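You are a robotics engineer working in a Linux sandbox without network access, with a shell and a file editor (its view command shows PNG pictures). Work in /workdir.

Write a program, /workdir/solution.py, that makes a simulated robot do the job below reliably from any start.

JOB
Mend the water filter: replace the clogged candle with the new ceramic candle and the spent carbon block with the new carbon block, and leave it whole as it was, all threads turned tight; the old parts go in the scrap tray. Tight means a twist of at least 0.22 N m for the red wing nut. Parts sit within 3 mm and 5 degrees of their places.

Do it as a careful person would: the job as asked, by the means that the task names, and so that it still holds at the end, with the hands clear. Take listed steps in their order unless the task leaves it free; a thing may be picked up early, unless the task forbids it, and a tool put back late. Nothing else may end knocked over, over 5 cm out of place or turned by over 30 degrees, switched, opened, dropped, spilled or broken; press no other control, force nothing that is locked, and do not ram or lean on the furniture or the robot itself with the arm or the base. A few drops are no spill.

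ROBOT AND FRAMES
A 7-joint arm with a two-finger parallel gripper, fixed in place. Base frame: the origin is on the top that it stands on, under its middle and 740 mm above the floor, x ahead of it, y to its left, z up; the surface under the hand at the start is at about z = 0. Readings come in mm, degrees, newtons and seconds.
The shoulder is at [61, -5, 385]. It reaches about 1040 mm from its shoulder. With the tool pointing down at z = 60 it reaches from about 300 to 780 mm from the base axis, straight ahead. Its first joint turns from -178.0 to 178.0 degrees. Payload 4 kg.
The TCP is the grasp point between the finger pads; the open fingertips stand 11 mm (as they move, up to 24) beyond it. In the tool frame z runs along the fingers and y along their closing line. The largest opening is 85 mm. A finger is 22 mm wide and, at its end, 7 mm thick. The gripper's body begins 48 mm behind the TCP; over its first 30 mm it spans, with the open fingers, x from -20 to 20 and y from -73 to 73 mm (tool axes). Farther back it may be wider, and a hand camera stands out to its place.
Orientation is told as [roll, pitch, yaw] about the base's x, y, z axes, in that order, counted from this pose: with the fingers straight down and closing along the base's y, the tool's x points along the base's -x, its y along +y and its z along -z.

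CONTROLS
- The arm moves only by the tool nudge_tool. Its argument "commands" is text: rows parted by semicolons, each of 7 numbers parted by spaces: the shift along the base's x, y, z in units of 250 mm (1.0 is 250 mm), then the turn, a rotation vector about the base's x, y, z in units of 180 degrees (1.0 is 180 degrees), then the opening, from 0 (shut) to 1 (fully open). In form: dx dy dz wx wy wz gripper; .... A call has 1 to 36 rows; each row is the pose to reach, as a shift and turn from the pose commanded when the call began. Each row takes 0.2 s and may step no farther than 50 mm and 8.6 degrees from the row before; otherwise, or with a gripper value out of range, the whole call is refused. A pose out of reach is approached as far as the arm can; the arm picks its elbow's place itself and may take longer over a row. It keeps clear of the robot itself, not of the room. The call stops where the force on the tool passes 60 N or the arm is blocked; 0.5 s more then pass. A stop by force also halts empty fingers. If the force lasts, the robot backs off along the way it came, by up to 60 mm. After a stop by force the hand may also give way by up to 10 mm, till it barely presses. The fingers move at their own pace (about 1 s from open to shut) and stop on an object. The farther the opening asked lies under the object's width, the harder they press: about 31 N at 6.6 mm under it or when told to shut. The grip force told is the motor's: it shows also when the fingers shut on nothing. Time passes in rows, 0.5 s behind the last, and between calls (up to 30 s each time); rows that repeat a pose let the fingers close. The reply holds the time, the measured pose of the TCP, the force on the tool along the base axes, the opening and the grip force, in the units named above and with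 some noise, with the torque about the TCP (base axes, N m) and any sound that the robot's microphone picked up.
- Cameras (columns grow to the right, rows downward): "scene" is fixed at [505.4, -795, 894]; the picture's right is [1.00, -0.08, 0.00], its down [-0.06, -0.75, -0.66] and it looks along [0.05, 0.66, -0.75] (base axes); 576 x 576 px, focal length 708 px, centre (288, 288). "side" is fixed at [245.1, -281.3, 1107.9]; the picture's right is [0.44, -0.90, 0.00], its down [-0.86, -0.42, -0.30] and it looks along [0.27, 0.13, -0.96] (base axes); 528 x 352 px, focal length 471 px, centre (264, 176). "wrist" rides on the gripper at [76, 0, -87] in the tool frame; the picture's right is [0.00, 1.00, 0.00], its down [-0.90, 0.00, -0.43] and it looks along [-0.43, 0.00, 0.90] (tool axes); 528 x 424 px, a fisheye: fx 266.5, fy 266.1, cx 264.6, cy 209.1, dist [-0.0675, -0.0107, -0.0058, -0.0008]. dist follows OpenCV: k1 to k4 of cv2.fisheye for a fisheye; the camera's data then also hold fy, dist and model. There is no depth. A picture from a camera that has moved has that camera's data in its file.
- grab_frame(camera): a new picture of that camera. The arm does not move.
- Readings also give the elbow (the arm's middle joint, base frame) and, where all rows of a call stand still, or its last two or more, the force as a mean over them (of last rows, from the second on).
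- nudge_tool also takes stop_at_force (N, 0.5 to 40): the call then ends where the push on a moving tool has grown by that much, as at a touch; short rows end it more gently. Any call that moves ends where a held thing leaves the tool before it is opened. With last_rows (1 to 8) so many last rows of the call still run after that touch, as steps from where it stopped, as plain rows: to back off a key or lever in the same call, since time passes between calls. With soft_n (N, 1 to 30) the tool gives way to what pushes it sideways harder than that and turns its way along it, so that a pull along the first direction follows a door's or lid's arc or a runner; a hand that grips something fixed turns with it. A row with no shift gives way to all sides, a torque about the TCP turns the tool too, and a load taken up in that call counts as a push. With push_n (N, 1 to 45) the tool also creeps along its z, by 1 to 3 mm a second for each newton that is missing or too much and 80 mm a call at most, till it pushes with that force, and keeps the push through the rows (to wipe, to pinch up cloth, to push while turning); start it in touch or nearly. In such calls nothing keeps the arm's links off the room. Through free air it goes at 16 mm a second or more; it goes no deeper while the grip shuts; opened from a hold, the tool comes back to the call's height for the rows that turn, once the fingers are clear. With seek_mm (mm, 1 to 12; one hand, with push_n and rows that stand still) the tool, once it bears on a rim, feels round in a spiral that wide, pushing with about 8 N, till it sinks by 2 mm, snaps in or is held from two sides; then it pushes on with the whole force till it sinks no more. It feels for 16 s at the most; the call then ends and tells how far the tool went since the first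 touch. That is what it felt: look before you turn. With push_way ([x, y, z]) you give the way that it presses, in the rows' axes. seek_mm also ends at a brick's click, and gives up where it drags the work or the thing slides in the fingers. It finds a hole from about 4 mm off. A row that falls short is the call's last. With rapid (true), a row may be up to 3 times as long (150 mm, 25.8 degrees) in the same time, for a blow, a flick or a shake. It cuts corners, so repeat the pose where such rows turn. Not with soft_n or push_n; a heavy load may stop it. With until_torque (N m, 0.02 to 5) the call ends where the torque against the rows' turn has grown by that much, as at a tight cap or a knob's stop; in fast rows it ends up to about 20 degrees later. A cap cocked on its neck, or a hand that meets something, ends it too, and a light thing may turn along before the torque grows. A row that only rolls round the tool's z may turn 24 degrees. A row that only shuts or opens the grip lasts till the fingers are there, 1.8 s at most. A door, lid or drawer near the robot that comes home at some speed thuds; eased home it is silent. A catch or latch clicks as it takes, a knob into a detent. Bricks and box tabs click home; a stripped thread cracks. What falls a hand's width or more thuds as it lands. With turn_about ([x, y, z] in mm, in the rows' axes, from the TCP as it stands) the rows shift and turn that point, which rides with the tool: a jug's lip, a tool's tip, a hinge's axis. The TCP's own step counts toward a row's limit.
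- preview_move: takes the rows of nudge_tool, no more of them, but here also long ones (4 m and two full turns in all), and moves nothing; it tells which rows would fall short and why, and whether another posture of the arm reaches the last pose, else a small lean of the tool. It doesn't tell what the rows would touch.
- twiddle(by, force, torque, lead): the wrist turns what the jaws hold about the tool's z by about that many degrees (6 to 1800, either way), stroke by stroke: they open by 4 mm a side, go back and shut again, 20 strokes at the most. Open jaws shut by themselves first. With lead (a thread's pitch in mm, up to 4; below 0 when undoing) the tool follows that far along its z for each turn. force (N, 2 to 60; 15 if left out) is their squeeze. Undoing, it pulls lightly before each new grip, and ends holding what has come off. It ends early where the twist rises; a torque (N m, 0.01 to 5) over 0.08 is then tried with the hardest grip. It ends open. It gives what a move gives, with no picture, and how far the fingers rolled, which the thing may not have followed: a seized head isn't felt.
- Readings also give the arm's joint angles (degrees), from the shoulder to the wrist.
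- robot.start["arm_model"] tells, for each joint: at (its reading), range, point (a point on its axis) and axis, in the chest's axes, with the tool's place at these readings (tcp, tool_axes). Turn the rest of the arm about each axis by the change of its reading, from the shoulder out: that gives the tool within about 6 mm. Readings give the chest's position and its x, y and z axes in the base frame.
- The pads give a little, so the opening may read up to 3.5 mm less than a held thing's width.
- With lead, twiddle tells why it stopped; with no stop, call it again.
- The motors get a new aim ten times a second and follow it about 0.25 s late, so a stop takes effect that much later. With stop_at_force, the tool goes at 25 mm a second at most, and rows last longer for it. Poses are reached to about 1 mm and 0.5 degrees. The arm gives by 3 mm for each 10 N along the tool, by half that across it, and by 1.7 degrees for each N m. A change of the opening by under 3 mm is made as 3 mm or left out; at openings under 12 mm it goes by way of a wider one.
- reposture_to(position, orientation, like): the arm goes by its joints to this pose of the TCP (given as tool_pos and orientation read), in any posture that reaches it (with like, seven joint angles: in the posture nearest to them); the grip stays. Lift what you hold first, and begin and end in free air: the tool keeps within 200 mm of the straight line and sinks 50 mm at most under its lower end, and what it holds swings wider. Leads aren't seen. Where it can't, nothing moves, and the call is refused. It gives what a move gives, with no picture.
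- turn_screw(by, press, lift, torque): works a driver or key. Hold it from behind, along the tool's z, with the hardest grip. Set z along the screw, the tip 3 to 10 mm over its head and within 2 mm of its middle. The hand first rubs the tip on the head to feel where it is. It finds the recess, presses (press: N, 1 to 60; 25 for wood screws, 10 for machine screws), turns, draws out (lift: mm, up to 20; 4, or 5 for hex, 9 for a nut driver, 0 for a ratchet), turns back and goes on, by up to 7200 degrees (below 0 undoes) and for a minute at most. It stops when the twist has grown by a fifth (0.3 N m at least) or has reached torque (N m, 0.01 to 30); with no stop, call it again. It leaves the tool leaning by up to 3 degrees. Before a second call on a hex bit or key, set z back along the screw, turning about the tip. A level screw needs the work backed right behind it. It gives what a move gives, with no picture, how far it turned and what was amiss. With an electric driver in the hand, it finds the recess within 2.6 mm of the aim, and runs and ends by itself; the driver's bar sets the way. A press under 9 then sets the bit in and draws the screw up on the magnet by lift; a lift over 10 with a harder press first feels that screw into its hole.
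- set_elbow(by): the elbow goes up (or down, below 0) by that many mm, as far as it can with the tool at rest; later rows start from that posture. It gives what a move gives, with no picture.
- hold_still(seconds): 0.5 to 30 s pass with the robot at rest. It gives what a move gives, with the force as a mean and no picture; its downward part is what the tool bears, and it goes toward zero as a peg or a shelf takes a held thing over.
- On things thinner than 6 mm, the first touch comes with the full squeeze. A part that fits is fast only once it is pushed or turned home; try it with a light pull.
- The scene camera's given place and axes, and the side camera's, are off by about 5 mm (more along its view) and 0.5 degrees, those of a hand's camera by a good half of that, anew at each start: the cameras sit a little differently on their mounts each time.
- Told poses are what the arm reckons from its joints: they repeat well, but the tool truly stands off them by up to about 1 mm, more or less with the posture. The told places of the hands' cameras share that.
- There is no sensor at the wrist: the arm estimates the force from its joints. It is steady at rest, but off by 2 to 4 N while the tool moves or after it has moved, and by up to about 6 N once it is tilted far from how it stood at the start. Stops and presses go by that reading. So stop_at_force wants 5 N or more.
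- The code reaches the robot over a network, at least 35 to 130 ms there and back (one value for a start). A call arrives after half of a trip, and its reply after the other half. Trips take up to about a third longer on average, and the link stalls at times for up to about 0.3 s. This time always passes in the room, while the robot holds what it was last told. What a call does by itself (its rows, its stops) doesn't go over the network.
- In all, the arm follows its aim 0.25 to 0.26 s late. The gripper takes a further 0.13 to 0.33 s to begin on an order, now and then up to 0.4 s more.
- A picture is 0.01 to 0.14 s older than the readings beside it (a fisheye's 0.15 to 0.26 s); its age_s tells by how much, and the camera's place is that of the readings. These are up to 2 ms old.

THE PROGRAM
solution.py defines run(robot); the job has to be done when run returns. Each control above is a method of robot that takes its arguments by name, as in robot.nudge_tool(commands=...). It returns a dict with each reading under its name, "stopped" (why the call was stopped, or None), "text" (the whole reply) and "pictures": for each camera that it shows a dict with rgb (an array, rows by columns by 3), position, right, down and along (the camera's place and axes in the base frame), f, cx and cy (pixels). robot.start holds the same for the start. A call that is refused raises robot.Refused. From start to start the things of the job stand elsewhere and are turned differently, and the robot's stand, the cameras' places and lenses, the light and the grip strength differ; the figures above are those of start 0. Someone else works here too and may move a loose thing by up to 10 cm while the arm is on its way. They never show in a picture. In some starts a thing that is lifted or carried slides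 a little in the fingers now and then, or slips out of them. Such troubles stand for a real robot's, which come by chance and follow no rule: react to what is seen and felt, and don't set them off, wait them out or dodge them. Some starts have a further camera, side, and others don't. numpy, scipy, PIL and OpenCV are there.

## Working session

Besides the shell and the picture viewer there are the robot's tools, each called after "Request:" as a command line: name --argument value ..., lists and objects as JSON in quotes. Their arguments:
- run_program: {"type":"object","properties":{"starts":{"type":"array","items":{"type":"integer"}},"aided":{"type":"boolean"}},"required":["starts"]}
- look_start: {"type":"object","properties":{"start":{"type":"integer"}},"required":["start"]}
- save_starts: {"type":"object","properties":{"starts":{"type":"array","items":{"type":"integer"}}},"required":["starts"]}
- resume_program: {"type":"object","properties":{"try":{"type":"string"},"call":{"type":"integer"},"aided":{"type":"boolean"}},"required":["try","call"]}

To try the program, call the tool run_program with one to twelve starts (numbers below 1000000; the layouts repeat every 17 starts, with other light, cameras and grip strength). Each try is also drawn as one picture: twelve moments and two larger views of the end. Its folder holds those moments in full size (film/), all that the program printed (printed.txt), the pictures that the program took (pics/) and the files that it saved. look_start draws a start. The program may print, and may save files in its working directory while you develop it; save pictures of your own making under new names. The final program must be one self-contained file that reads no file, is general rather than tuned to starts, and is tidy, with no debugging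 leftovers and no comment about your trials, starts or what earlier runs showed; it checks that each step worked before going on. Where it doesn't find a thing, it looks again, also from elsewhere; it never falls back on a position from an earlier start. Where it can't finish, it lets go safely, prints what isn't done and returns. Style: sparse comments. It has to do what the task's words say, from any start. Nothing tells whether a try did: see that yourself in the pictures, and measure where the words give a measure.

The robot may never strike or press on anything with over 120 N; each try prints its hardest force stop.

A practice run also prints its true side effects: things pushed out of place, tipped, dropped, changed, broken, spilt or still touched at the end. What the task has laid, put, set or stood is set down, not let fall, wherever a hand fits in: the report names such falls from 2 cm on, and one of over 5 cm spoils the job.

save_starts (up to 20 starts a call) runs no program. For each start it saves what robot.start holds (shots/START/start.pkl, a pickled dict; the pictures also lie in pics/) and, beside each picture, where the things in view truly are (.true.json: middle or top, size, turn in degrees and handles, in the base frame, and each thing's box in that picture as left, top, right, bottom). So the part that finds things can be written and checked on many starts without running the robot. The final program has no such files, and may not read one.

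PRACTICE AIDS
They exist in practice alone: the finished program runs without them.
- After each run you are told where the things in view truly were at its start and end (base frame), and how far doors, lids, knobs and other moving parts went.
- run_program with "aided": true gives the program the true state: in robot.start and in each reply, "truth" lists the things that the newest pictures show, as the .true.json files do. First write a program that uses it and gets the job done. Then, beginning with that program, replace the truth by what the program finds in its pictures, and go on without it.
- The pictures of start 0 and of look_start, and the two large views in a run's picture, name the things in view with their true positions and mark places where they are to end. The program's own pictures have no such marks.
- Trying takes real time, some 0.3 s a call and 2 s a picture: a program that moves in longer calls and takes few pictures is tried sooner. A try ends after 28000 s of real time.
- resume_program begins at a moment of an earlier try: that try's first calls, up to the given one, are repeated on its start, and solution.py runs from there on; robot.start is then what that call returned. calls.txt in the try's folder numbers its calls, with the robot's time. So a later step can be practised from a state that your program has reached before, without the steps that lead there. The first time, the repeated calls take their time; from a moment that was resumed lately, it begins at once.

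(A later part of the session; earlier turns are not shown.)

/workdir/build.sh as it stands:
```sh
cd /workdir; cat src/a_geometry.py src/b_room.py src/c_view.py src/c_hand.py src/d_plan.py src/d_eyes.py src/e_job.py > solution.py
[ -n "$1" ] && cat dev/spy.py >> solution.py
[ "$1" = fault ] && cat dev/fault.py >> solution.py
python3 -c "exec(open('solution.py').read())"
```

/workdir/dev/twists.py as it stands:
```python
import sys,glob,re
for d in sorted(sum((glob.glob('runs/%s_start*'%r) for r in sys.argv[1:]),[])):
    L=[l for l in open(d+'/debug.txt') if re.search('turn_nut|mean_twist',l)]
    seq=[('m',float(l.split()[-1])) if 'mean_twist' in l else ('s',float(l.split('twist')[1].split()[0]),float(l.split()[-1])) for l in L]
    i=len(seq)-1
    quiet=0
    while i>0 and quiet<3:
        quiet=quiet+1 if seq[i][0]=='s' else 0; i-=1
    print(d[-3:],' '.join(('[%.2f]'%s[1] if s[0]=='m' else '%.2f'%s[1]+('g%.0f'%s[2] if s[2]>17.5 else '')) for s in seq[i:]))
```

Request:
run_program --starts '[284,285,286,287,288,289,290,296,299,307,313,316]'

```text
start 284: the program ran to its end; ended at 992 s after 637 calls; force stops 0; side effects: none; picture: runs/043_start284/film.png
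truly, at the start (base frame, mm): filter base middle [447.0, -164.0, 94.0], turned -41.0 degrees; new ceramic candle middle [248.0, 8.0, 55.0], turned 77.0 degrees; filter bell middle [393.0, -126.0, 98.0], turned -41.0 degrees; new carbon block middle [210.0, 106.0, 54.0], turned -139.0 degrees; filter bell middle [480.0, -201.0, 98.0], turned -41.0 degrees; clamp bar middle [436.0, -163.0, 163.0], turned -41.0 degrees; red wing nut middle [436.0, -163.0, 178.0], turned -41.0 degrees; clogged candle middle [393.0, -126.0, 85.0], turned -41.0 degrees; spent carbon block middle [480.0, -201.0, 84.0], turned -41.0 degrees; twin scrap top [651.0, -410.0, 4.0], turned -45.0 degrees
truly, at the end (base frame, mm): filter base middle [447.0, -164.0, 94.0], turned -41.0 degrees; new ceramic candle middle [393.0, -126.0, 85.0], turned 170.0 degrees; filter bell middle [394.0, -126.0, 98.0], turned -41.0 degrees; new carbon block middle [480.0, -201.0, 84.0], turned -142.0 degrees; filter bell middle [479.0, -201.0, 97.0], turned -41.0 degrees; clamp bar middle [437.0, -163.0, 163.0], turned -41.0 degrees; red wing nut middle [437.0, -163.0, 178.0], turned -103.0 degrees; clogged candle middle [620.0, -378.0, 59.0], turned -59.0 degrees; spent carbon block middle [683.0, -440.0, 58.0], turned 60.0 degrees; twin scrap top [651.0, -410.0, 4.0], turned -45.0 degrees; scrap tray middle [651.0, -410.0, 18.0], turned -45.0 degrees
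[637] The filter is mended.
sim 992 s, real 2195 s

start 285: the program ran to its end; ended at 1042 s after 693 calls; force stops 0; side effects: none; picture: runs/043_start285/film.png
truly, at the start (base frame, mm): filter base middle [432.0, -96.0, 94.0], turned -22.0 degrees; new ceramic candle middle [154.0, 56.0, 55.0], turned 129.0 degrees; filter bell middle [369.0, -77.0, 98.0], turned -22.0 degrees; new carbon block middle [306.0, 103.0, 54.0], turned -123.0 degrees; filter bell middle [475.0, -120.0, 98.0], turned -22.0 degrees; clamp bar middle [422.0, -98.0, 163.0], turned -22.0 degrees; red wing nut middle [422.0, -98.0, 178.0], turned -22.0 degrees; clogged candle middle [369.0, -77.0, 85.0], turned -22.0 degrees; spent carbon block middle [475.0, -120.0, 84.0], turned -22.0 degrees; twin scrap top [615.0, -375.0, 4.0], turned -45.0 degrees; leaflet middle [413.0, 264.0, 133.0], turned -45.0 degrees
truly, at the end (base frame, mm): filter base middle [432.0, -96.0, 94.0], turned -22.0 degrees; new ceramic candle middle [368.0, -77.0, 85.0], turned 152.0 degrees; filter bell middle [369.0, -77.0, 98.0], turned -22.0 degrees; new carbon block middle [474.0, -120.0, 84.0], turned -55.0 degrees; filter bell middle [475.0, -120.0, 97.0], turned -21.0 degrees; clamp bar middle [422.0, -99.0, 163.0], turned -22.0 degrees; red wing nut middle [422.0, -98.0, 178.0], turned -87.0 degrees; clogged candle middle [585.0, -343.0, 59.0], turned -60.0 degrees; spent carbon block middle [648.0, -405.0, 58.0], turned 45.0 degrees; twin scrap top [615.0, -375.0, 4.0], turned -45.0 degrees; scrap tray middle [615.0, -375.0, 18.0], turned -45.0 degrees
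[692] The filter is mended.
sim 1042 s, real 2310 s

start 286: the program ran to its end; ended at 960 s after 628 calls; force stops 0; side effects: none; picture: runs/043_start286/film.png
truly, at the start (base frame, mm): filter base middle [434.0, -183.0, 94.0], turned -50.0 degrees; new ceramic candle middle [446.0, 30.0, 55.0], turned -74.0 degrees; filter bell middle [387.0, -137.0, 98.0], turned -50.0 degrees; new carbon block middle [258.0, -66.0, 54.0], turned 41.0 degrees; filter bell middle [460.0, -224.0, 98.0], turned -50.0 degrees; clamp bar middle [424.0, -181.0, 163.0], turned -50.0 degrees; red wing nut middle [424.0, -181.0, 178.0], turned -50.0 degrees; clogged candle middle [387.0, -137.0, 85.0], turned -50.0 degrees; spent carbon block middle [460.0, -224.0, 84.0], turned -50.0 degrees; twin scrap top [686.0, -375.0, 4.0], turned -45.0 degrees
truly, at the end (base frame, mm): filter base middle [434.0, -183.0, 94.0], turned -50.0 degrees; new ceramic candle middle [386.0, -137.0, 85.0], turned -95.0 degrees; filter bell middle [387.0, -137.0, 98.0], turned -49.0 degrees; new carbon block middle [460.0, -224.0, 84.0], turned 36.0 degrees; filter bell middle [460.0, -224.0, 98.0], turned -50.0 degrees; clamp bar middle [424.0, -181.0, 163.0], turned -50.0 degrees; red wing nut middle [424.0, -181.0, 178.0], turned -100.0 degrees; clogged candle middle [655.0, -343.0, 59.0], turned -59.0 degrees; spent carbon block middle [717.0, -403.0, 58.0], turned 61.0 degrees; twin scrap top [686.0, -375.0, 4.0], turned -45.0 degrees; scrap tray middle [686.0, -375.0, 18.0], turned -45.0 degrees
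[628] The filter is mended.
sim 960 s, real 2112 s

start 287: the program ran to its end; ended at 1061 s after 674 calls; force stops 0; side effects: none; picture: runs/043_start287/film.png
truly, at the start (base frame, mm): filter base middle [136.0, -313.0, 94.0], turned -91.0 degrees; new ceramic candle middle [252.0, -144.0, 55.0], turned -149.0 degrees; filter bell middle [131.0, -247.0, 98.0], turned -91.0 degrees; new carbon block middle [319.0, -489.0, 54.0], turned 159.0 degrees; filter bell middle [129.0, -361.0, 98.0], turned -91.0 degrees; clamp bar middle [130.0, -304.0, 163.0], turned -91.0 degrees; red wing nut middle [130.0, -304.0, 178.0], turned -91.0 degrees; clogged candle middle [131.0, -247.0, 85.0], turned -91.0 degrees; spent carbon block middle [129.0, -361.0, 84.0], turned -91.0 degrees; twin scrap top [220.0, -650.0, 4.0], turned -90.0 degrees
truly, at the end (base frame, mm): filter base middle [136.0, -313.0, 94.0], turned -91.0 degrees; new ceramic candle middle [131.0, -246.0, 85.0], turned -169.0 degrees; filter bell middle [131.0, -247.0, 98.0], turned -90.0 degrees; new carbon block middle [130.0, -361.0, 84.0], turned 172.0 degrees; filter bell middle [129.0, -361.0, 97.0], turned -91.0 degrees; clamp bar middle [130.0, -304.0, 163.0], turned -91.0 degrees; red wing nut middle [130.0, -304.0, 178.0], turned -149.0 degrees; clogged candle middle [221.0, -606.0, 59.0], turned -105.0 degrees; spent carbon block middle [222.0, -694.0, 58.0], turned 0.0 degrees; twin scrap top [220.0, -650.0, 4.0], turned -90.0 degrees; scrap tray middle [220.0, -650.0, 18.0], turned -90.0 degrees
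[674] The filter is mended.
sim 1061 s, real 2325 s

start 288: the program ran to its end; ended at 1047 s after 684 calls; force stops 0; side effects: none; picture: runs/043_start288/film.png
truly, at the start (base frame, mm): filter base middle [359.0, 366.0, 94.0], turned 105.0 degrees; new ceramic candle middle [135.0, 294.0, 55.0], turned 173.0 degrees; filter bell middle [382.0, 304.0, 98.0], turned 105.0 degrees; new carbon block middle [249.0, 132.0, 54.0], turned -55.0 degrees; filter bell middle [352.0, 414.0, 98.0], turned 105.0 degrees; clamp bar middle [367.0, 359.0, 163.0], turned 105.0 degrees; red wing nut middle [367.0, 359.0, 178.0], turned 105.0 degrees; clogged candle middle [382.0, 304.0, 85.0], turned 105.0 degrees; spent carbon block middle [352.0, 414.0, 84.0], turned 105.0 degrees; twin scrap top [516.0, 615.0, 4.0], turned 45.0 degrees
truly, at the end (base frame, mm): filter base middle [359.0, 366.0, 94.0], turned 105.0 degrees; new ceramic candle middle [382.0, 304.0, 85.0], turned 174.0 degrees; filter bell middle [382.0, 304.0, 98.0], turned 105.0 degrees; new carbon block middle [352.0, 415.0, 84.0], turned 66.0 degrees; filter bell middle [352.0, 414.0, 97.0], turned 105.0 degrees; clamp bar middle [367.0, 360.0, 163.0], turned 105.0 degrees; red wing nut middle [367.0, 359.0, 178.0], turned 44.0 degrees; clogged candle middle [484.0, 585.0, 59.0], turned 105.0 degrees; spent carbon block middle [547.0, 648.0, 58.0], turned -165.0 degrees; twin scrap top [516.0, 615.0, 4.0], turned 45.0 degrees; scrap tray middle [516.0, 615.0, 18.0], turned 45.0 degrees
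[681] The filter is mended.
sim 1047 s, real 2349 s

start 289: the program ran to its end; ended at 1053 s after 646 calls; force stops 0; side effects: none; picture: runs/043_start289/film.png
truly, at the start (base frame, mm): filter base middle [614.0, -102.0, 94.0], turned -56.0 degrees; new ceramic candle middle [274.0, -116.0, 55.0], turned 129.0 degrees; filter bell middle [572.0, -51.0, 98.0], turned -56.0 degrees; new carbon block middle [454.0, 81.0, 54.0], turned 12.0 degrees; filter bell middle [636.0, -145.0, 98.0], turned -56.0 degrees; clamp bar middle [604.0, -98.0, 163.0], turned -56.0 degrees; red wing nut middle [604.0, -98.0, 178.0], turned -56.0 degrees; clogged candle middle [572.0, -51.0, 85.0], turned -56.0 degrees; spent carbon block middle [636.0, -145.0, 84.0], turned -56.0 degrees; twin scrap top [757.0, -375.0, 4.0], turned -45.0 degrees
truly, at the end (base frame, mm): filter base middle [614.0, -102.0, 94.0], turned -56.0 degrees; new ceramic candle middle [572.0, -51.0, 85.0], turned -129.0 degrees; filter bell middle [573.0, -51.0, 98.0], turned -55.0 degrees; new carbon block middle [635.0, -146.0, 84.0], turned 41.0 degrees; filter bell middle [636.0, -146.0, 97.0], turned -56.0 degrees; clamp bar middle [604.0, -99.0, 163.0], turned -56.0 degrees; red wing nut middle [604.0, -98.0, 178.0], turned -119.0 degrees; clogged candle middle [726.0, -343.0, 59.0], turned -75.0 degrees; spent carbon block middle [774.0, -390.0, 58.0], turned 76.0 degrees; twin scrap top [757.0, -375.0, 4.0], turned -45.0 degrees; scrap tray middle [757.0, -375.0, 18.0], turned -45.0 degrees
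[645] The filter is mended.
sim 1053 s, real 2365 s

start 290: the program ran to its end; ended at 996 s after 667 calls; force stops 0; side effects: none; picture: runs/043_start290/film.png
truly, at the start (base frame, mm): filter base middle [347.0, -154.0, 94.0], turned -35.0 degrees; new ceramic candle middle [224.0, 13.0, 55.0], turned 37.0 degrees; filter bell middle [290.0, -121.0, 98.0], turned -35.0 degrees; new carbon block middle [238.0, 229.0, 54.0], turned 27.0 degrees; filter bell middle [383.0, -187.0, 98.0], turned -35.0 degrees; clamp bar middle [337.0, -154.0, 163.0], turned -35.0 degrees; red wing nut middle [337.0, -154.0, 178.0], turned -35.0 degrees; clogged candle middle [290.0, -121.0, 85.0], turned -35.0 degrees; spent carbon block middle [383.0, -187.0, 84.0], turned -35.0 degrees; twin scrap top [615.0, -304.0, 4.0], turned -45.0 degrees; leaflet middle [423.0, 349.0, 133.0], turned -42.0 degrees
truly, at the end (base frame, mm): filter base middle [347.0, -154.0, 94.0], turned -36.0 degrees; new ceramic candle middle [290.0, -121.0, 85.0], turned 107.0 degrees; filter bell middle [290.0, -121.0, 98.0], turned -36.0 degrees; new carbon block middle [383.0, -187.0, 84.0], turned -87.0 degrees; filter bell middle [383.0, -187.0, 97.0], turned -35.0 degrees; clamp bar middle [337.0, -154.0, 163.0], turned -36.0 degrees; red wing nut middle [337.0, -154.0, 178.0], turned -100.0 degrees; clogged candle middle [647.0, -334.0, 59.0], turned -45.0 degrees; spent carbon block middle [585.0, -272.0, 58.0], turned -61.0 degrees; twin scrap top [615.0, -304.0, 4.0], turned -45.0 degrees; scrap tray middle [615.0, -304.0, 18.0], turned -45.0 degrees
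[666] The filter is mended.
sim 996 s, real 2219 s

start 296: the program ran to its end; ended at 1072 s after 664 calls; force stops 0; side effects: none; picture: runs/043_start296/film.png
truly, at the start (base frame, mm): filter base middle [289.0, -276.0, 94.0], turned -16.0 degrees; new ceramic candle middle [190.0, -108.0, 20.0], turned -91.0 degrees; filter bell middle [224.0, -264.0, 98.0], turned -16.0 degrees; new carbon block middle [454.0, -105.0, 54.0], turned 19.0 degrees; filter bell middle [333.0, -296.0, 98.0], turned -16.0 degrees; clamp bar middle [279.0, -280.0, 163.0], turned -16.0 degrees; red wing nut middle [279.0, -280.0, 178.0], turned -16.0 degrees; clogged candle middle [224.0, -264.0, 85.0], turned -16.0 degrees; spent carbon block middle [333.0, -296.0, 84.0], turned -16.0 degrees; twin scrap top [615.0, -375.0, 4.0], turned -45.0 degrees; leaflet middle [431.0, 220.0, 133.0], turned -42.0 degrees
truly, at the end (base frame, mm): filter base middle [289.0, -276.0, 94.0], turned -16.0 degrees; new ceramic candle middle [224.0, -264.0, 85.0], turned -29.0 degrees; filter bell middle [224.0, -264.0, 98.0], turned -21.0 degrees; new carbon block middle [333.0, -295.0, 84.0], turned -137.0 degrees; filter bell middle [333.0, -296.0, 98.0], turned -16.0 degrees; clamp bar middle [279.0, -280.0, 163.0], turned -16.0 degrees; red wing nut middle [279.0, -280.0, 178.0], turned -64.0 degrees; clogged candle middle [584.0, -343.0, 59.0], turned 0.0 degrees; spent carbon block middle [631.0, -389.0, 58.0], turned 90.0 degrees; twin scrap top [615.0, -375.0, 4.0], turned -45.0 degrees; scrap tray middle [615.0, -375.0, 18.0], turned -45.0 degrees
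[664] The filter is mended.
sim 1071 s, real 2416 s

start 299: the program ran to its end; ended at 1329 s after 793 calls; force stops 0; side effects: none; picture: runs/043_start299/film.png
truly, at the start (base frame, mm): filter base middle [684.0, -229.0, 94.0], turned 101.0 degrees; new ceramic candle middle [782.0, -567.0, 55.0], turned -72.0 degrees; filter bell middle [703.0, -292.0, 98.0], turned 101.0 degrees; new carbon block middle [893.0, -419.0, 54.0], turned -97.0 degrees; filter bell middle [681.0, -180.0, 98.0], turned 101.0 degrees; clamp bar middle [692.0, -236.0, 163.0], turned 101.0 degrees; red wing nut middle [692.0, -236.0, 178.0], turned 101.0 degrees; clogged candle middle [703.0, -292.0, 85.0], turned 101.0 degrees; spent carbon block middle [681.0, -180.0, 84.0], turned 101.0 degrees; twin scrap top [375.0, 21.0, 4.0], turned 135.0 degrees; scrap tray middle [375.0, 21.0, 18.0], turned 135.0 degrees
truly, at the end (base frame, mm): filter base middle [684.0, -229.0, 94.0], turned 101.0 degrees; new ceramic candle middle [702.0, -292.0, 85.0], turned -166.0 degrees; filter bell middle [703.0, -292.0, 98.0], turned 100.0 degrees; new carbon block middle [681.0, -180.0, 84.0], turned -11.0 degrees; filter bell middle [682.0, -180.0, 97.0], turned 105.0 degrees; clamp bar middle [692.0, -236.0, 163.0], turned 100.0 degrees; red wing nut middle [692.0, -236.0, 178.0], turned 38.0 degrees; clogged candle middle [406.0, -9.0, 59.0], turned 26.0 degrees; spent carbon block middle [343.0, 52.0, 58.0], turned 138.0 degrees; twin scrap top [375.0, 21.0, 4.0], turned 135.0 degrees; scrap tray middle [375.0, 21.0, 18.0], turned 135.0 degrees
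[792] The filter is mended.
sim 1329 s, real 2798 s

start 307: the program ran to its end; ended at 1023 s after 649 calls; force stops 0; side effects: none; picture: runs/043_start307/film.png
truly, at the start (base frame, mm): filter base middle [347.0, -154.0, 94.0], turned -35.0 degrees; new ceramic candle middle [224.0, 13.0, 55.0], turned 37.0 degrees; filter bell middle [290.0, -121.0, 98.0], turned -35.0 degrees; new carbon block middle [238.0, 229.0, 54.0], turned 27.0 degrees; filter bell middle [383.0, -187.0, 98.0], turned -35.0 degrees; clamp bar middle [337.0, -154.0, 163.0], turned -35.0 degrees; red wing nut middle [337.0, -154.0, 178.0], turned -35.0 degrees; clogged candle middle [290.0, -121.0, 85.0], turned -35.0 degrees; spent carbon block middle [383.0, -187.0, 84.0], turned -35.0 degrees; twin scrap top [615.0, -304.0, 4.0], turned -45.0 degrees; scrap tray middle [615.0, -304.0, 18.0], turned -45.0 degrees
truly, at the end (base frame, mm): filter base middle [347.0, -154.0, 94.0], turned -36.0 degrees; new ceramic candle middle [290.0, -121.0, 85.0], turned 106.0 degrees; filter bell middle [290.0, -121.0, 98.0], turned -36.0 degrees; new carbon block middle [383.0, -187.0, 84.0], turned -84.0 degrees; filter bell middle [383.0, -187.0, 97.0], turned -36.0 degrees; clamp bar middle [337.0, -154.0, 163.0], turned -35.0 degrees; red wing nut middle [337.0, -154.0, 178.0], turned -89.0 degrees; clogged candle middle [648.0, -335.0, 59.0], turned -45.0 degrees; spent carbon block middle [585.0, -273.0, 58.0], turned -60.0 degrees; twin scrap top [615.0, -304.0, 4.0], turned -45.0 degrees; scrap tray middle [615.0, -304.0, 18.0], turned -45.0 degrees
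[649] The filter is mended.
sim 1023 s, real 2316 s

start 313: the program ran to its end; ended at 995 s after 644 calls; force stops 0; side effects: none; picture: runs/043_start313/film.png
truly, at the start (base frame, mm): filter base middle [289.0, -276.0, 94.0], turned -16.0 degrees; new ceramic candle middle [190.0, -108.0, 20.0], turned -91.0 degrees; filter bell middle [224.0, -264.0, 98.0], turned -16.0 degrees; new carbon block middle [454.0, -105.0, 54.0], turned 19.0 degrees; filter bell middle [333.0, -296.0, 98.0], turned -16.0 degrees; clamp bar middle [279.0, -280.0, 163.0], turned -16.0 degrees; red wing nut middle [279.0, -280.0, 178.0], turned -16.0 degrees; clogged candle middle [224.0, -264.0, 85.0], turned -16.0 degrees; spent carbon block middle [333.0, -296.0, 84.0], turned -16.0 degrees; twin scrap top [615.0, -375.0, 4.0], turned -45.0 degrees
truly, at the end (base frame, mm): filter base middle [289.0, -276.0, 94.0], turned -16.0 degrees; new ceramic candle middle [224.0, -264.0, 85.0], turned -31.0 degrees; filter bell middle [224.0, -264.0, 98.0], turned -16.0 degrees; new carbon block middle [333.0, -296.0, 84.0], turned -133.0 degrees; filter bell middle [334.0, -296.0, 97.0], turned -16.0 degrees; clamp bar middle [279.0, -280.0, 163.0], turned -16.0 degrees; red wing nut middle [279.0, -280.0, 178.0], turned -75.0 degrees; clogged candle middle [585.0, -343.0, 59.0], turned 0.0 degrees; spent carbon block middle [631.0, -389.0, 58.0], turned 91.0 degrees; twin scrap top [615.0, -375.0, 4.0], turned -45.0 degrees; scrap tray middle [615.0, -375.0, 18.0], turned -45.0 degrees
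[644] The filter is mended.
sim 995 s, real 2195 s

start 316: the program ran to its end; ended at 1122 s after 700 calls; force stops 0; side effects: none; picture: runs/043_start316/film.png
truly, at the start (base frame, mm): filter base middle [684.0, -229.0, 94.0], turned 101.0 degrees; new ceramic candle middle [782.0, -567.0, 55.0], turned -72.0 degrees; filter bell middle [703.0, -292.0, 98.0], turned 101.0 degrees; new carbon block middle [893.0, -419.0, 54.0], turned -97.0 degrees; filter bell middle [681.0, -180.0, 98.0], turned 101.0 degrees; clamp bar middle [692.0, -236.0, 163.0], turned 101.0 degrees; red wing nut middle [692.0, -236.0, 178.0], turned 101.0 degrees; clogged candle middle [703.0, -292.0, 85.0], turned 101.0 degrees; spent carbon block middle [681.0, -180.0, 84.0], turned 101.0 degrees; twin scrap top [375.0, 21.0, 4.0], turned 135.0 degrees; scrap tray middle [375.0, 21.0, 18.0], turned 135.0 degrees
truly, at the end (base frame, mm): filter base middle [684.0, -229.0, 94.0], turned 101.0 degrees; new ceramic candle middle [702.0, -292.0, 85.0], turned -91.0 degrees; filter bell middle [702.0, -292.0, 98.0], turned 101.0 degrees; new carbon block middle [681.0, -180.0, 84.0], turned -11.0 degrees; filter bell middle [681.0, -180.0, 97.0], turned 101.0 degrees; clamp bar middle [692.0, -236.0, 163.0], turned 101.0 degrees; red wing nut middle [692.0, -236.0, 178.0], turned 28.0 degrees; clogged candle middle [407.0, -9.0, 59.0], turned 60.0 degrees; spent carbon block middle [343.0, 52.0, 58.0], turned 150.0 degrees; twin scrap top [375.0, 21.0, 4.0], turned 135.0 degrees; scrap tray middle [375.0, 21.0, 18.0], turned 135.0 degrees
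[700] The filter is mended.
sim 1122 s, real 2424 s
```

```bash
cd /workdir; python3 dev/twists.py 043; for d in runs/043_start*; do grep -E "Setback|!!" $d/debug.txt | sed "s/^/${d: -3} /" | cut -c1-150; done; echo "insert retries:"; for d in runs/043_start*; do awk -v d=${d: -3} '/check_load filter base/{n=0} /feel stop/{n++} / insert /{if(n>1) print d,$4,$5,$6,n; n=0}' $d/debug.txt; done
```

```text
284 0.30 0.46 0.48 0.74 [0.38] [-0.08] 0.77 [0.34] [0.00] 0.87
285 0.08 0.16 0.22 0.39 [0.12] 0.64 [0.31] [0.02] 0.56 [0.35] [-0.06] 1.02 [0.48] [-0.05]
286 -0.03 0.14 0.28 0.50 [0.17] [-0.05] 0.51 [0.39] [-0.08]
287 0.20 0.38 0.37 0.75 [0.36] 0.72 [0.41] [0.06] 0.92 [0.59] [0.15]
288 0.19 0.05 0.42 0.51 [0.28] 0.59 [0.28] 0.69 [0.35] 0.85 [0.57] [0.25] 1.18 [0.71] [0.22]
289 0.20 0.18 0.24 0.33 [0.02] 0.19 0.61 [0.27] 0.61 [0.43] [0.14] 0.97 [0.46] 1.02
290 0.10 0.38 0.36 0.47 [0.30] 0.43 0.82 [0.49] [0.13] 0.74 [0.45] [0.17] 1.08 [0.62] [0.08]
296 0.07 0.27 0.17 0.40 [0.28] 0.42 [0.21] 0.67 [0.33] 0.84 [0.62] [0.18]
299 [0.05] 0.30 0.37 0.45 [0.15] 0.48 [0.16] 0.62 [0.30] 0.96 [0.55] [0.08]
307 0.09 0.22 0.13 0.34 [0.13] 0.42 [0.25] 0.74 [0.40] [0.05] 0.95
313 0.19 0.32 0.33 0.42 [0.23] 0.61 [0.22] 0.86 [0.43] [0.03]
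316 0.29 0.09 0.35 0.71 [0.31] 0.70 [0.41] 0.90 [0.46] [-0.12]
299  441  757  Setback: the carbon block's bell hangs too loosely.
299  467  812  Setback: the carbon block's bell slipped out.
insert retries:
288 wing nut [366.4, 5
307 wing nut [336.1, 4
```

```bash
cd /workdir && for d in runs/02[6-9]_start* runs/03[04]_start*; do awk -v d=${d:5} '/check_load filter base/{n=0} /feel stop/{n++} / insert /{if(n>1) print d,$4,$5,$6,n; n=0}' $d/debug.txt; done; for s in 288 307; do grep -A22 "carry wing nut filter" runs/043_start$s/debug.txt | head -24 | cut -c1-150; done
```

```text
026_start220 wing nut [367.5, 10
026_start223 wing nut [441.5, 3
030_start241 wing nut [609.6, 3
030_start243 wing nut [597.1, 3
030_start245 clamp bar [278.5, 2
034_start260 carbon block's bell 2
034_start261 clamp bar [396.9, 5
034_start263 wing nut [420.8, 4
034_start269 wing nut [423.1, 4
 434  715  carry wing nut filter
 434  715    plan wing nut filter ((hold0,[560.2, 360.3, 26.0],[366.4, 359.2, 169.0]),filter)
 440  725      confirm wing nut True 0.55 shift [0.3, 0.2] 
 440  725    check wing nut 0.37 [560.6, 360.5, 0.0] 
 444  729    confirm wing nut True 0.55 shift [-0.2, -0.2] 
 448  733    check_load 0.00 [560.4, 360.6, 55.1]  grip [0.1, 0.0, 25.8]
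 452  740      confirm filter base True 0.75 shift [0.0, -0.0] 
 452  740    check_load filter base 0.00 [366.4, 359.2, 0.0]  [366.3, 359.4, 200.4]  grip [0.1, 0.0, 25.8]
 455  743      feel stop 14.9 above aim
 457  744      check_load 0.00 [366.9, 359.5, 185.9]  grip [0.1, 0.0, 25.8]
 460  747      feel stop 15.3 above aim
 462  748      check_load 0.00 [367.6, 359.1, 186.3]  grip [0.1, 0.0, 25.8]
 465  751      feel stop 15.2 above aim
 467  752      check_load 0.00 [367.0, 360.0, 186.2]  grip [0.1, 0.0, 25.8]
 470  755      feel stop 15.3 above aim
 472  756      check_load 0.00 [366.1, 360.6, 186.3]  grip [0.1, 0.0, 25.8]
 475  760      feel stop 5.4 above aim
 478  763    insert wing nut [366.4, 359.2, 176.0] 25.00 None
 480  764      confirm filter base True 0.74 shift [0.0, -0.0] 
 480  764      confirm wing nut True 0.43 shift [0.3, 0.2] 
 480  764    check wing nut 0.00 [366.3, 358.9, 176.0] 
 480  764  -> False
 480  764  carry wing nut filter
 480  764  -> True
 421  701  carry wing nut filter
 421  701    plan wing nut filter ((hold0,[460.2, -20.4, 26.0],[336.1, -154.1, 169.0]),filter)
 427  709      confirm wing nut True 0.52 shift [-0.1, -0.1] 
 427  709    check wing nut 0.11 [460.1, -20.4, 0.0] 
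 431  713    confirm wing nut True 0.48 shift [-0.2, 0.2] 
 436  719    check_load 0.00 [460.1, -20.1, 55.6]  grip [-0.1, 0.0, 25.8]
 441  725      confirm filter base True 0.73 shift [0.1, -0.1] 
 441  725    check_load filter base 0.00 [336.1, -154.1, 0.0]  [336.3, -154.2, 201.0]  grip [-0.1, 0.0, 25.8]
 444  728      feel stop 14.3 above aim
 447  731      check_load 0.00 [336.3, -153.8, 185.4]  grip [-0.1, 0.0, 25.8]
 450  734      feel stop 14.4 above aim
 452  735      check_load 0.00 [337.6, -154.5, 185.5]  grip [-0.1, 0.0, 25.8]
 455  738      feel stop 14.2 above aim
 457  739      check_load 0.00 [336.7, -154.0, 185.3]  grip [-0.1, 0.0, 25.8]
 460  743      feel stop 5.4 above aim
 463  746    insert wing nut [336.1, -154.1, 176.0] 25.00 None
 466  749      confirm filter base True 0.74 shift [0.1, -0.1] 
 466  749      confirm wing nut True 0.61 shift [0.2, -0.1] 
 466  749    check wing nut 0.00 [335.8, -154.0, 176.0] 
 466  749  -> False
 466  749  carry wing nut filter
 466  749  -> True
 466  749  tighten
 466  749    carry wing nut filterawk: fatal: cannot open file `runs/028_start230/debug.txt' for reading: No such file or directory
```

```bash
cd /workdir && sh build.sh && cp solution.py final_v2.py && md5sum solution.py && wc -l solution.py && grep -n -i -E "truth|debug|dev/|development|trial |runs/" solution.py; grep -n "^import\|^from\|print(" solution.py
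```

```text
8552bb8f780e960d865b88819ff77077  solution.py
1878 solution.py
6:import collections
7:import contextlib
8:import copy
9:import functools
10:import itertools
12:import cv2
13:import numpy as np
14:from scipy.ndimage import map_coordinates
15:from scipy.spatial.transform import Rotation
1570:                print("Setback: %s." % setback)
1876:            print("Stopped: %s. Not done: %s." % (trouble, "; ".join(name for name, _, _ in steps[n:])))
1878:    print("The filter is mended.")
```

Request:
run_program --starts '[1003,1004,1005,1006,1007,1008,1009,1010,1011,1012,1013,1014]'

```text
start 1003: the program ran to its end; ended at 1124 s after 683 calls; force stops 0; side effects: none; picture: runs/044_start1003/film.png
truly, at the start (base frame, mm): filter base middle [614.0, -102.0, 94.0], turned -56.0 degrees; new ceramic candle middle [274.0, -116.0, 55.0], turned 129.0 degrees; filter bell middle [572.0, -51.0, 98.0], turned -56.0 degrees; new carbon block middle [454.0, 81.0, 54.0], turned 12.0 degrees; filter bell middle [636.0, -145.0, 98.0], turned -56.0 degrees; clamp bar middle [604.0, -98.0, 163.0], turned -56.0 degrees; red wing nut middle [604.0, -98.0, 178.0], turned -56.0 degrees; clogged candle middle [572.0, -51.0, 85.0], turned -56.0 degrees; spent carbon block middle [636.0, -145.0, 84.0], turned -56.0 degrees; twin scrap top [757.0, -375.0, 4.0], turned -45.0 degrees; leaflet middle [535.0, 298.0, 133.0], turned -48.0 degrees
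truly, at the end (base frame, mm): filter base middle [614.0, -102.0, 94.0], turned -56.0 degrees; new ceramic candle middle [572.0, -51.0, 85.0], turned -126.0 degrees; filter bell middle [572.0, -51.0, 98.0], turned -52.0 degrees; new carbon block middle [635.0, -145.0, 84.0], turned 34.0 degrees; filter bell middle [635.0, -145.0, 97.0], turned -56.0 degrees; clamp bar middle [604.0, -98.0, 163.0], turned -56.0 degrees; red wing nut middle [604.0, -98.0, 178.0], turned -120.0 degrees; clogged candle middle [726.0, -344.0, 59.0], turned -75.0 degrees; spent carbon block middle [772.0, -390.0, 58.0], turned 70.0 degrees; twin scrap top [757.0, -375.0, 4.0], turned -45.0 degrees; scrap tray middle [757.0, -375.0, 18.0], turned -45.0 degrees
Setback: the spent carbon block slipped out.
The filter is mended.

start 1004: the program ran to its end; ended at 980 s after 639 calls; force stops 0; side effects: none; picture: runs/044_start1004/film.png
truly, at the start (base frame, mm): filter base middle [347.0, -154.0, 94.0], turned -35.0 degrees; new ceramic candle middle [224.0, 13.0, 55.0], turned 37.0 degrees; filter bell middle [290.0, -121.0, 98.0], turned -35.0 degrees; new carbon block middle [238.0, 229.0, 54.0], turned 27.0 degrees; filter bell middle [383.0, -187.0, 98.0], turned -35.0 degrees; clamp bar middle [337.0, -154.0, 163.0], turned -35.0 degrees; red wing nut middle [337.0, -154.0, 178.0], turned -35.0 degrees; clogged candle middle [290.0, -121.0, 85.0], turned -35.0 degrees; spent carbon block middle [383.0, -187.0, 84.0], turned -35.0 degrees; twin scrap top [615.0, -304.0, 4.0], turned -45.0 degrees
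truly, at the end (base frame, mm): filter base middle [347.0, -154.0, 94.0], turned -36.0 degrees; new ceramic candle middle [290.0, -121.0, 85.0], turned 106.0 degrees; filter bell middle [290.0, -121.0, 98.0], turned -36.0 degrees; new carbon block middle [382.0, -187.0, 84.0], turned -82.0 degrees; filter bell middle [383.0, -187.0, 97.0], turned -36.0 degrees; clamp bar middle [337.0, -154.0, 163.0], turned -36.0 degrees; red wing nut middle [337.0, -154.0, 178.0], turned -100.0 degrees; clogged candle middle [648.0, -335.0, 59.0], turned -45.0 degrees; spent carbon block middle [585.0, -272.0, 58.0], turned -60.0 degrees; twin scrap top [615.0, -304.0, 4.0], turned -45.0 degrees; scrap tray middle [615.0, -304.0, 18.0], turned -45.0 degrees
The filter is mended.

start 1005: the program ran to its end; ended at 986 s after 630 calls; force stops 0; side effects: none; picture: runs/044_start1005/film.png
truly, at the start (base frame, mm): filter base middle [452.0, -273.0, 94.0], turned -27.0 degrees; new ceramic candle middle [294.0, -97.0, 55.0], turned 134.0 degrees; filter bell middle [391.0, -248.0, 98.0], turned -27.0 degrees; new carbon block middle [630.0, -166.0, 54.0], turned 167.0 degrees; filter bell middle [493.0, -301.0, 98.0], turned -27.0 degrees; clamp bar middle [442.0, -274.0, 163.0], turned -27.0 degrees; red wing nut middle [442.0, -274.0, 178.0], turned -27.0 degrees; clogged candle middle [391.0, -248.0, 85.0], turned -27.0 degrees; spent carbon block middle [493.0, -301.0, 84.0], turned -27.0 degrees; twin scrap top [721.0, -410.0, 4.0], turned -45.0 degrees
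truly, at the end (base frame, mm): filter base middle [452.0, -273.0, 94.0], turned -27.0 degrees; new ceramic candle middle [391.0, -248.0, 85.0], turned 18.0 degrees; filter bell middle [391.0, -248.0, 98.0], turned -27.0 degrees; new carbon block middle [492.0, -300.0, 84.0], turned 20.0 degrees; filter bell middle [493.0, -300.0, 98.0], turned -27.0 degrees; clamp bar middle [443.0, -274.0, 163.0], turned -27.0 degrees; red wing nut middle [442.0, -274.0, 178.0], turned -78.0 degrees; clogged candle middle [691.0, -377.0, 59.0], turned -15.0 degrees; spent carbon block middle [738.0, -425.0, 58.0], turned 89.0 degrees; twin scrap top [721.0, -410.0, 4.0], turned -45.0 degrees; scrap tray middle [721.0, -410.0, 18.0], turned -45.0 degrees
The filter is mended.

start 1006: the program ran to its end; ended at 1090 s after 682 calls; force stops 0; side effects: none; picture: runs/044_start1006/film.png
truly, at the start (base frame, mm): filter base middle [621.0, -186.0, 94.0], turned -36.0 degrees; new ceramic candle middle [442.0, -192.0, 55.0], turned 84.0 degrees; filter bell middle [564.0, -153.0, 98.0], turned -36.0 degrees; new carbon block middle [432.0, 121.0, 54.0], turned -74.0 degrees; filter bell middle [657.0, -220.0, 98.0], turned -36.0 degrees; clamp bar middle [610.0, -187.0, 163.0], turned -36.0 degrees; red wing nut middle [610.0, -187.0, 178.0], turned -36.0 degrees; clogged candle middle [564.0, -153.0, 85.0], turned -36.0 degrees; spent carbon block middle [657.0, -220.0, 84.0], turned -36.0 degrees; twin scrap top [792.0, -410.0, 4.0], turned -45.0 degrees; leaflet middle [589.0, 225.0, 133.0], turned -35.0 degrees
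truly, at the end (base frame, mm): filter base middle [621.0, -186.0, 94.0], turned -36.0 degrees; new ceramic candle middle [564.0, -153.0, 85.0], turned 101.0 degrees; filter bell middle [564.0, -153.0, 98.0], turned -36.0 degrees; new carbon block middle [657.0, -220.0, 84.0], turned 24.0 degrees; filter bell middle [657.0, -220.0, 97.0], turned -36.0 degrees; clamp bar middle [611.0, -187.0, 163.0], turned -36.0 degrees; red wing nut middle [610.0, -187.0, 178.0], turned -100.0 degrees; clogged candle middle [762.0, -378.0, 59.0], turned -15.0 degrees; spent carbon block middle [802.0, -459.0, 58.0], turned 74.0 degrees; twin scrap top [792.0, -410.0, 4.0], turned -45.0 degrees; scrap tray middle [792.0, -410.0, 18.0], turned -45.0 degrees
The filter is mended.

start 1007: the program ran to its end; ended at 1015 s after 653 calls; force stops 0; side effects: none; picture: runs/044_start1007/film.png
truly, at the start (base frame, mm): filter base middle [494.0, -206.0, 94.0], turned -67.0 degrees; new ceramic candle middle [596.0, 40.0, 55.0], turned 23.0 degrees; filter bell middle [463.0, -148.0, 98.0], turned -67.0 degrees; new carbon block middle [379.0, -27.0, 54.0], turned 76.0 degrees; filter bell middle [508.0, -253.0, 98.0], turned -67.0 degrees; clamp bar middle [485.0, -200.0, 163.0], turned -67.0 degrees; red wing nut middle [485.0, -200.0, 178.0], turned -67.0 degrees; clogged candle middle [463.0, -148.0, 85.0], turned -67.0 degrees; spent carbon block middle [508.0, -253.0, 84.0], turned -67.0 degrees; twin scrap top [757.0, -375.0, 4.0], turned -45.0 degrees
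truly, at the end (base frame, mm): filter base middle [494.0, -206.0, 94.0], turned -67.0 degrees; new ceramic candle middle [462.0, -147.0, 85.0], turned 4.0 degrees; filter bell middle [462.0, -148.0, 98.0], turned -66.0 degrees; new carbon block middle [507.0, -253.0, 84.0], turned 54.0 degrees; filter bell middle [507.0, -254.0, 97.0], turned -67.0 degrees; clamp bar middle [485.0, -201.0, 163.0], turned -67.0 degrees; red wing nut middle [485.0, -200.0, 178.0], turned -127.0 degrees; clogged candle middle [726.0, -343.0, 59.0], turned -75.0 degrees; spent carbon block middle [772.0, -389.0, 58.0], turned 75.0 degrees; twin scrap top [757.0, -375.0, 4.0], turned -45.0 degrees; scrap tray middle [757.0, -375.0, 18.0], turned -45.0 degrees
The filter is mended.

start 1008: the program ran to its end; ended at 973 s after 619 calls; force stops 0; side effects: none; picture: runs/044_start1008/film.png
truly, at the start (base frame, mm): filter base middle [608.0, -118.0, 94.0], turned -21.0 degrees; new ceramic candle middle [534.0, 108.0, 55.0], turned 123.0 degrees; filter bell middle [544.0, -100.0, 98.0], turned -21.0 degrees; new carbon block middle [382.0, -127.0, 54.0], turned 156.0 degrees; filter bell middle [650.0, -142.0, 98.0], turned -21.0 degrees; clamp bar middle [597.0, -121.0, 163.0], turned -21.0 degrees; red wing nut middle [597.0, -121.0, 178.0], turned -21.0 degrees; clogged candle middle [544.0, -100.0, 85.0], turned -21.0 degrees; spent carbon block middle [650.0, -142.0, 84.0], turned -21.0 degrees; twin scrap top [757.0, -375.0, 4.0], turned -45.0 degrees
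truly, at the end (base frame, mm): filter base middle [608.0, -118.0, 94.0], turned -21.0 degrees; new ceramic candle middle [544.0, -100.0, 85.0], turned 142.0 degrees; filter bell middle [545.0, -100.0, 98.0], turned -22.0 degrees; new carbon block middle [650.0, -142.0, 84.0], turned -166.0 degrees; filter bell middle [650.0, -142.0, 98.0], turned -21.0 degrees; clamp bar middle [598.0, -121.0, 163.0], turned -22.0 degrees; red wing nut middle [597.0, -121.0, 178.0], turned -66.0 degrees; clogged candle middle [726.0, -343.0, 59.0], turned -45.0 degrees; spent carbon block middle [773.0, -389.0, 58.0], turned 105.0 degrees; twin scrap top [757.0, -375.0, 4.0], turned -45.0 degrees; scrap tray middle [757.0, -375.0, 18.0], turned -45.0 degrees
The filter is mended.

start 1009: the program ran to its end; ended at 1134 s after 737 calls; force stops 0; side effects: none; picture: runs/044_start1009/film.png
truly, at the start (base frame, mm): filter base middle [408.0, -102.0, 94.0], turned -48.0 degrees; new ceramic candle middle [296.0, 157.0, 55.0], turned 168.0 degrees; filter bell middle [359.0, -58.0, 98.0], turned -48.0 degrees; new carbon block middle [244.0, 44.0, 54.0], turned -165.0 degrees; filter bell middle [435.0, -143.0, 98.0], turned -48.0 degrees; clamp bar middle [397.0, -100.0, 163.0], turned -48.0 degrees; red wing nut middle [397.0, -100.0, 178.0], turned -48.0 degrees; clogged candle middle [359.0, -58.0, 85.0], turned -48.0 degrees; spent carbon block middle [435.0, -143.0, 84.0], turned -48.0 degrees; twin scrap top [651.0, -269.0, 4.0], turned -45.0 degrees; scrap tray middle [651.0, -269.0, 18.0], turned -45.0 degrees
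truly, at the end (base frame, mm): filter base middle [408.0, -103.0, 94.0], turned -48.0 degrees; new ceramic candle middle [359.0, -58.0, 85.0], turned 119.0 degrees; filter bell middle [359.0, -58.0, 98.0], turned -47.0 degrees; new carbon block middle [435.0, -143.0, 84.0], turned 176.0 degrees; filter bell middle [434.0, -143.0, 97.0], turned -49.0 degrees; clamp bar middle [397.0, -101.0, 163.0], turned -49.0 degrees; red wing nut middle [397.0, -100.0, 178.0], turned -115.0 degrees; clogged candle middle [684.0, -301.0, 59.0], turned -59.0 degrees; spent carbon block middle [621.0, -237.0, 58.0], turned -60.0 degrees; twin scrap top [651.0, -269.0, 4.0], turned -45.0 degrees; scrap tray middle [651.0, -269.0, 18.0], turned -45.0 degrees
Setback: the candle's bell hangs too loosely.
The filter is mended.

start 1010: the program ran to its end; ended at 1022 s after 656 calls; force stops 0; side effects: none; picture: runs/044_start1010/film.png
truly, at the start (base frame, mm): filter base middle [289.0, -276.0, 94.0], turned -16.0 degrees; new ceramic candle middle [190.0, -108.0, 20.0], turned -91.0 degrees; filter bell middle [224.0, -264.0, 98.0], turned -16.0 degrees; new carbon block middle [454.0, -105.0, 54.0], turned 19.0 degrees; filter bell middle [333.0, -296.0, 98.0], turned -16.0 degrees; clamp bar middle [279.0, -280.0, 163.0], turned -16.0 degrees; red wing nut middle [279.0, -280.0, 178.0], turned -16.0 degrees; clogged candle middle [224.0, -264.0, 85.0], turned -16.0 degrees; spent carbon block middle [333.0, -296.0, 84.0], turned -16.0 degrees; twin scrap top [615.0, -375.0, 4.0], turned -45.0 degrees; leaflet middle [431.0, 220.0, 133.0], turned -42.0 degrees
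truly, at the end (base frame, mm): filter base middle [289.0, -276.0, 94.0], turned -16.0 degrees; new ceramic candle middle [224.0, -264.0, 85.0], turned -31.0 degrees; filter bell middle [224.0, -264.0, 98.0], turned -16.0 degrees; new carbon block middle [333.0, -296.0, 84.0], turned -140.0 degrees; filter bell middle [333.0, -296.0, 97.0], turned -16.0 degrees; clamp bar middle [278.0, -280.0, 163.0], turned -16.0 degrees; red wing nut middle [279.0, -280.0, 178.0], turned -83.0 degrees; clogged candle middle [585.0, -343.0, 59.0], turned 0.0 degrees; spent carbon block middle [631.0, -389.0, 58.0], turned 90.0 degrees; twin scrap top [615.0, -375.0, 4.0], turned -45.0 degrees; scrap tray middle [615.0, -375.0, 18.0], turned -45.0 degrees
The filter is mended.

start 1011: the program ran to its end; ended at 1025 s after 651 calls; force stops 0; side effects: none; picture: runs/044_start1011/film.png
truly, at the start (base frame, mm): filter base middle [430.0, -263.0, 94.0], turned -59.0 degrees; new ceramic candle middle [349.0, -36.0, 55.0], turned 96.0 degrees; filter bell middle [390.0, -210.0, 98.0], turned -59.0 degrees; new carbon block middle [284.0, 46.0, 54.0], turned -4.0 degrees; filter bell middle [449.0, -307.0, 98.0], turned -59.0 degrees; clamp bar middle [420.0, -259.0, 163.0], turned -59.0 degrees; red wing nut middle [420.0, -259.0, 178.0], turned -59.0 degrees; clogged candle middle [390.0, -210.0, 85.0], turned -59.0 degrees; spent carbon block middle [449.0, -307.0, 84.0], turned -59.0 degrees; twin scrap top [686.0, -445.0, 4.0], turned -45.0 degrees; leaflet middle [499.0, 168.0, 133.0], turned -55.0 degrees
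truly, at the end (base frame, mm): filter base middle [430.0, -263.0, 94.0], turned -59.0 degrees; new ceramic candle middle [390.0, -210.0, 85.0], turned 74.0 degrees; filter bell middle [390.0, -209.0, 98.0], turned -59.0 degrees; new carbon block middle [449.0, -308.0, 84.0], turned -31.0 degrees; filter bell middle [449.0, -308.0, 97.0], turned -59.0 degrees; clamp bar middle [420.0, -259.0, 163.0], turned -59.0 degrees; red wing nut middle [420.0, -259.0, 178.0], turned -125.0 degrees; clogged candle middle [655.0, -413.0, 59.0], turned -60.0 degrees; spent carbon block middle [683.0, -480.0, 58.0], turned 61.0 degrees; twin scrap top [686.0, -445.0, 4.0], turned -45.0 degrees; scrap tray middle [686.0, -445.0, 18.0], turned -45.0 degrees
The filter is mended.

start 1012: the program ran to its end; ended at 990 s after 634 calls; force stops 0; side effects: none; picture: runs/044_start1012/film.png
truly, at the start (base frame, mm): filter base middle [602.0, -131.0, 94.0], turned -42.0 degrees; new ceramic candle middle [464.0, 34.0, 55.0], turned -78.0 degrees; filter bell middle [550.0, -91.0, 98.0], turned -42.0 degrees; new carbon block middle [269.0, 73.0, 54.0], turned -68.0 degrees; filter bell middle [634.0, -168.0, 98.0], turned -42.0 degrees; clamp bar middle [592.0, -130.0, 163.0], turned -42.0 degrees; red wing nut middle [592.0, -130.0, 178.0], turned -42.0 degrees; clogged candle middle [550.0, -91.0, 85.0], turned -42.0 degrees; spent carbon block middle [634.0, -168.0, 84.0], turned -42.0 degrees; twin scrap top [757.0, -375.0, 4.0], turned -45.0 degrees
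truly, at the end (base frame, mm): filter base middle [602.0, -131.0, 94.0], turned -43.0 degrees; new ceramic candle middle [549.0, -92.0, 85.0], turned -96.0 degrees; filter bell middle [550.0, -92.0, 98.0], turned -42.0 degrees; new carbon block middle [634.0, -169.0, 84.0], turned -79.0 degrees; filter bell middle [634.0, -169.0, 97.0], turned -42.0 degrees; clamp bar middle [592.0, -130.0, 163.0], turned -43.0 degrees; red wing nut middle [592.0, -130.0, 178.0], turned -104.0 degrees; clogged candle middle [726.0, -343.0, 59.0], turned -60.0 degrees; spent carbon block middle [774.0, -390.0, 58.0], turned 75.0 degrees; twin scrap top [757.0, -375.0, 4.0], turned -45.0 degrees; scrap tray middle [757.0, -375.0, 18.0], turned -45.0 degrees
The filter is mended.

start 1013: the program ran to its end; ended at 1223 s after 725 calls; force stops 0; side effects: none; picture: runs/044_start1013/film.png
truly, at the start (base frame, mm): filter base middle [684.0, -229.0, 94.0], turned 101.0 degrees; new ceramic candle middle [782.0, -567.0, 55.0], turned -72.0 degrees; filter bell middle [703.0, -292.0, 98.0], turned 101.0 degrees; new carbon block middle [893.0, -419.0, 54.0], turned -97.0 degrees; filter bell middle [681.0, -180.0, 98.0], turned 101.0 degrees; clamp bar middle [692.0, -236.0, 163.0], turned 101.0 degrees; red wing nut middle [692.0, -236.0, 178.0], turned 101.0 degrees; clogged candle middle [703.0, -292.0, 85.0], turned 101.0 degrees; spent carbon block middle [681.0, -180.0, 84.0], turned 101.0 degrees; twin scrap top [375.0, 21.0, 4.0], turned 135.0 degrees
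truly, at the end (base frame, mm): filter base middle [684.0, -229.0, 94.0], turned 101.0 degrees; new ceramic candle middle [703.0, -292.0, 85.0], turned -155.0 degrees; filter bell middle [703.0, -292.0, 98.0], turned 101.0 degrees; new carbon block middle [681.0, -180.0, 84.0], turned -10.0 degrees; filter bell middle [682.0, -180.0, 97.0], turned 104.0 degrees; clamp bar middle [693.0, -236.0, 163.0], turned 101.0 degrees; red wing nut middle [692.0, -236.0, 178.0], turned 31.0 degrees; clogged candle middle [407.0, -8.0, 59.0], turned 30.0 degrees; spent carbon block middle [343.0, 51.0, 58.0], turned 135.0 degrees; twin scrap top [375.0, 21.0, 4.0], turned 135.0 degrees; scrap tray middle [375.0, 21.0, 18.0], turned 135.0 degrees
Setback: the carbon block's bell slipped out.
The filter is mended.

start 1014: the program ran to its end; ended at 1040 s after 657 calls; force stops 0; side effects: none; picture: runs/044_start1014/film.png
truly, at the start (base frame, mm): filter base middle [495.0, -221.0, 94.0], turned -59.0 degrees; new ceramic candle middle [413.0, 46.0, 55.0], turned 103.0 degrees; filter bell middle [456.0, -167.0, 98.0], turned -59.0 degrees; new carbon block middle [509.0, 41.0, 54.0], turned 30.0 degrees; filter bell middle [514.0, -265.0, 98.0], turned -59.0 degrees; clamp bar middle [485.0, -216.0, 163.0], turned -59.0 degrees; red wing nut middle [485.0, -216.0, 178.0], turned -59.0 degrees; clogged candle middle [456.0, -167.0, 85.0], turned -59.0 degrees; spent carbon block middle [514.0, -265.0, 84.0], turned -59.0 degrees; twin scrap top [721.0, -410.0, 4.0], turned -45.0 degrees; leaflet middle [591.0, 217.0, 133.0], turned -51.0 degrees
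truly, at the end (base frame, mm): filter base middle [495.0, -220.0, 94.0], turned -59.0 degrees; new ceramic candle middle [456.0, -167.0, 85.0], turned 73.0 degrees; filter bell middle [457.0, -168.0, 98.0], turned -56.0 degrees; new carbon block middle [514.0, -265.0, 84.0], turned 105.0 degrees; filter bell middle [514.0, -266.0, 98.0], turned -60.0 degrees; clamp bar middle [486.0, -217.0, 163.0], turned -59.0 degrees; red wing nut middle [485.0, -216.0, 178.0], turned -109.0 degrees; clogged candle middle [689.0, -377.0, 59.0], turned -60.0 degrees; spent carbon block middle [737.0, -425.0, 58.0], turned 75.0 degrees; twin scrap top [721.0, -410.0, 4.0], turned -45.0 degrees; scrap tray middle [721.0, -410.0, 18.0], turned -45.0 degrees
The filter is mended.
```

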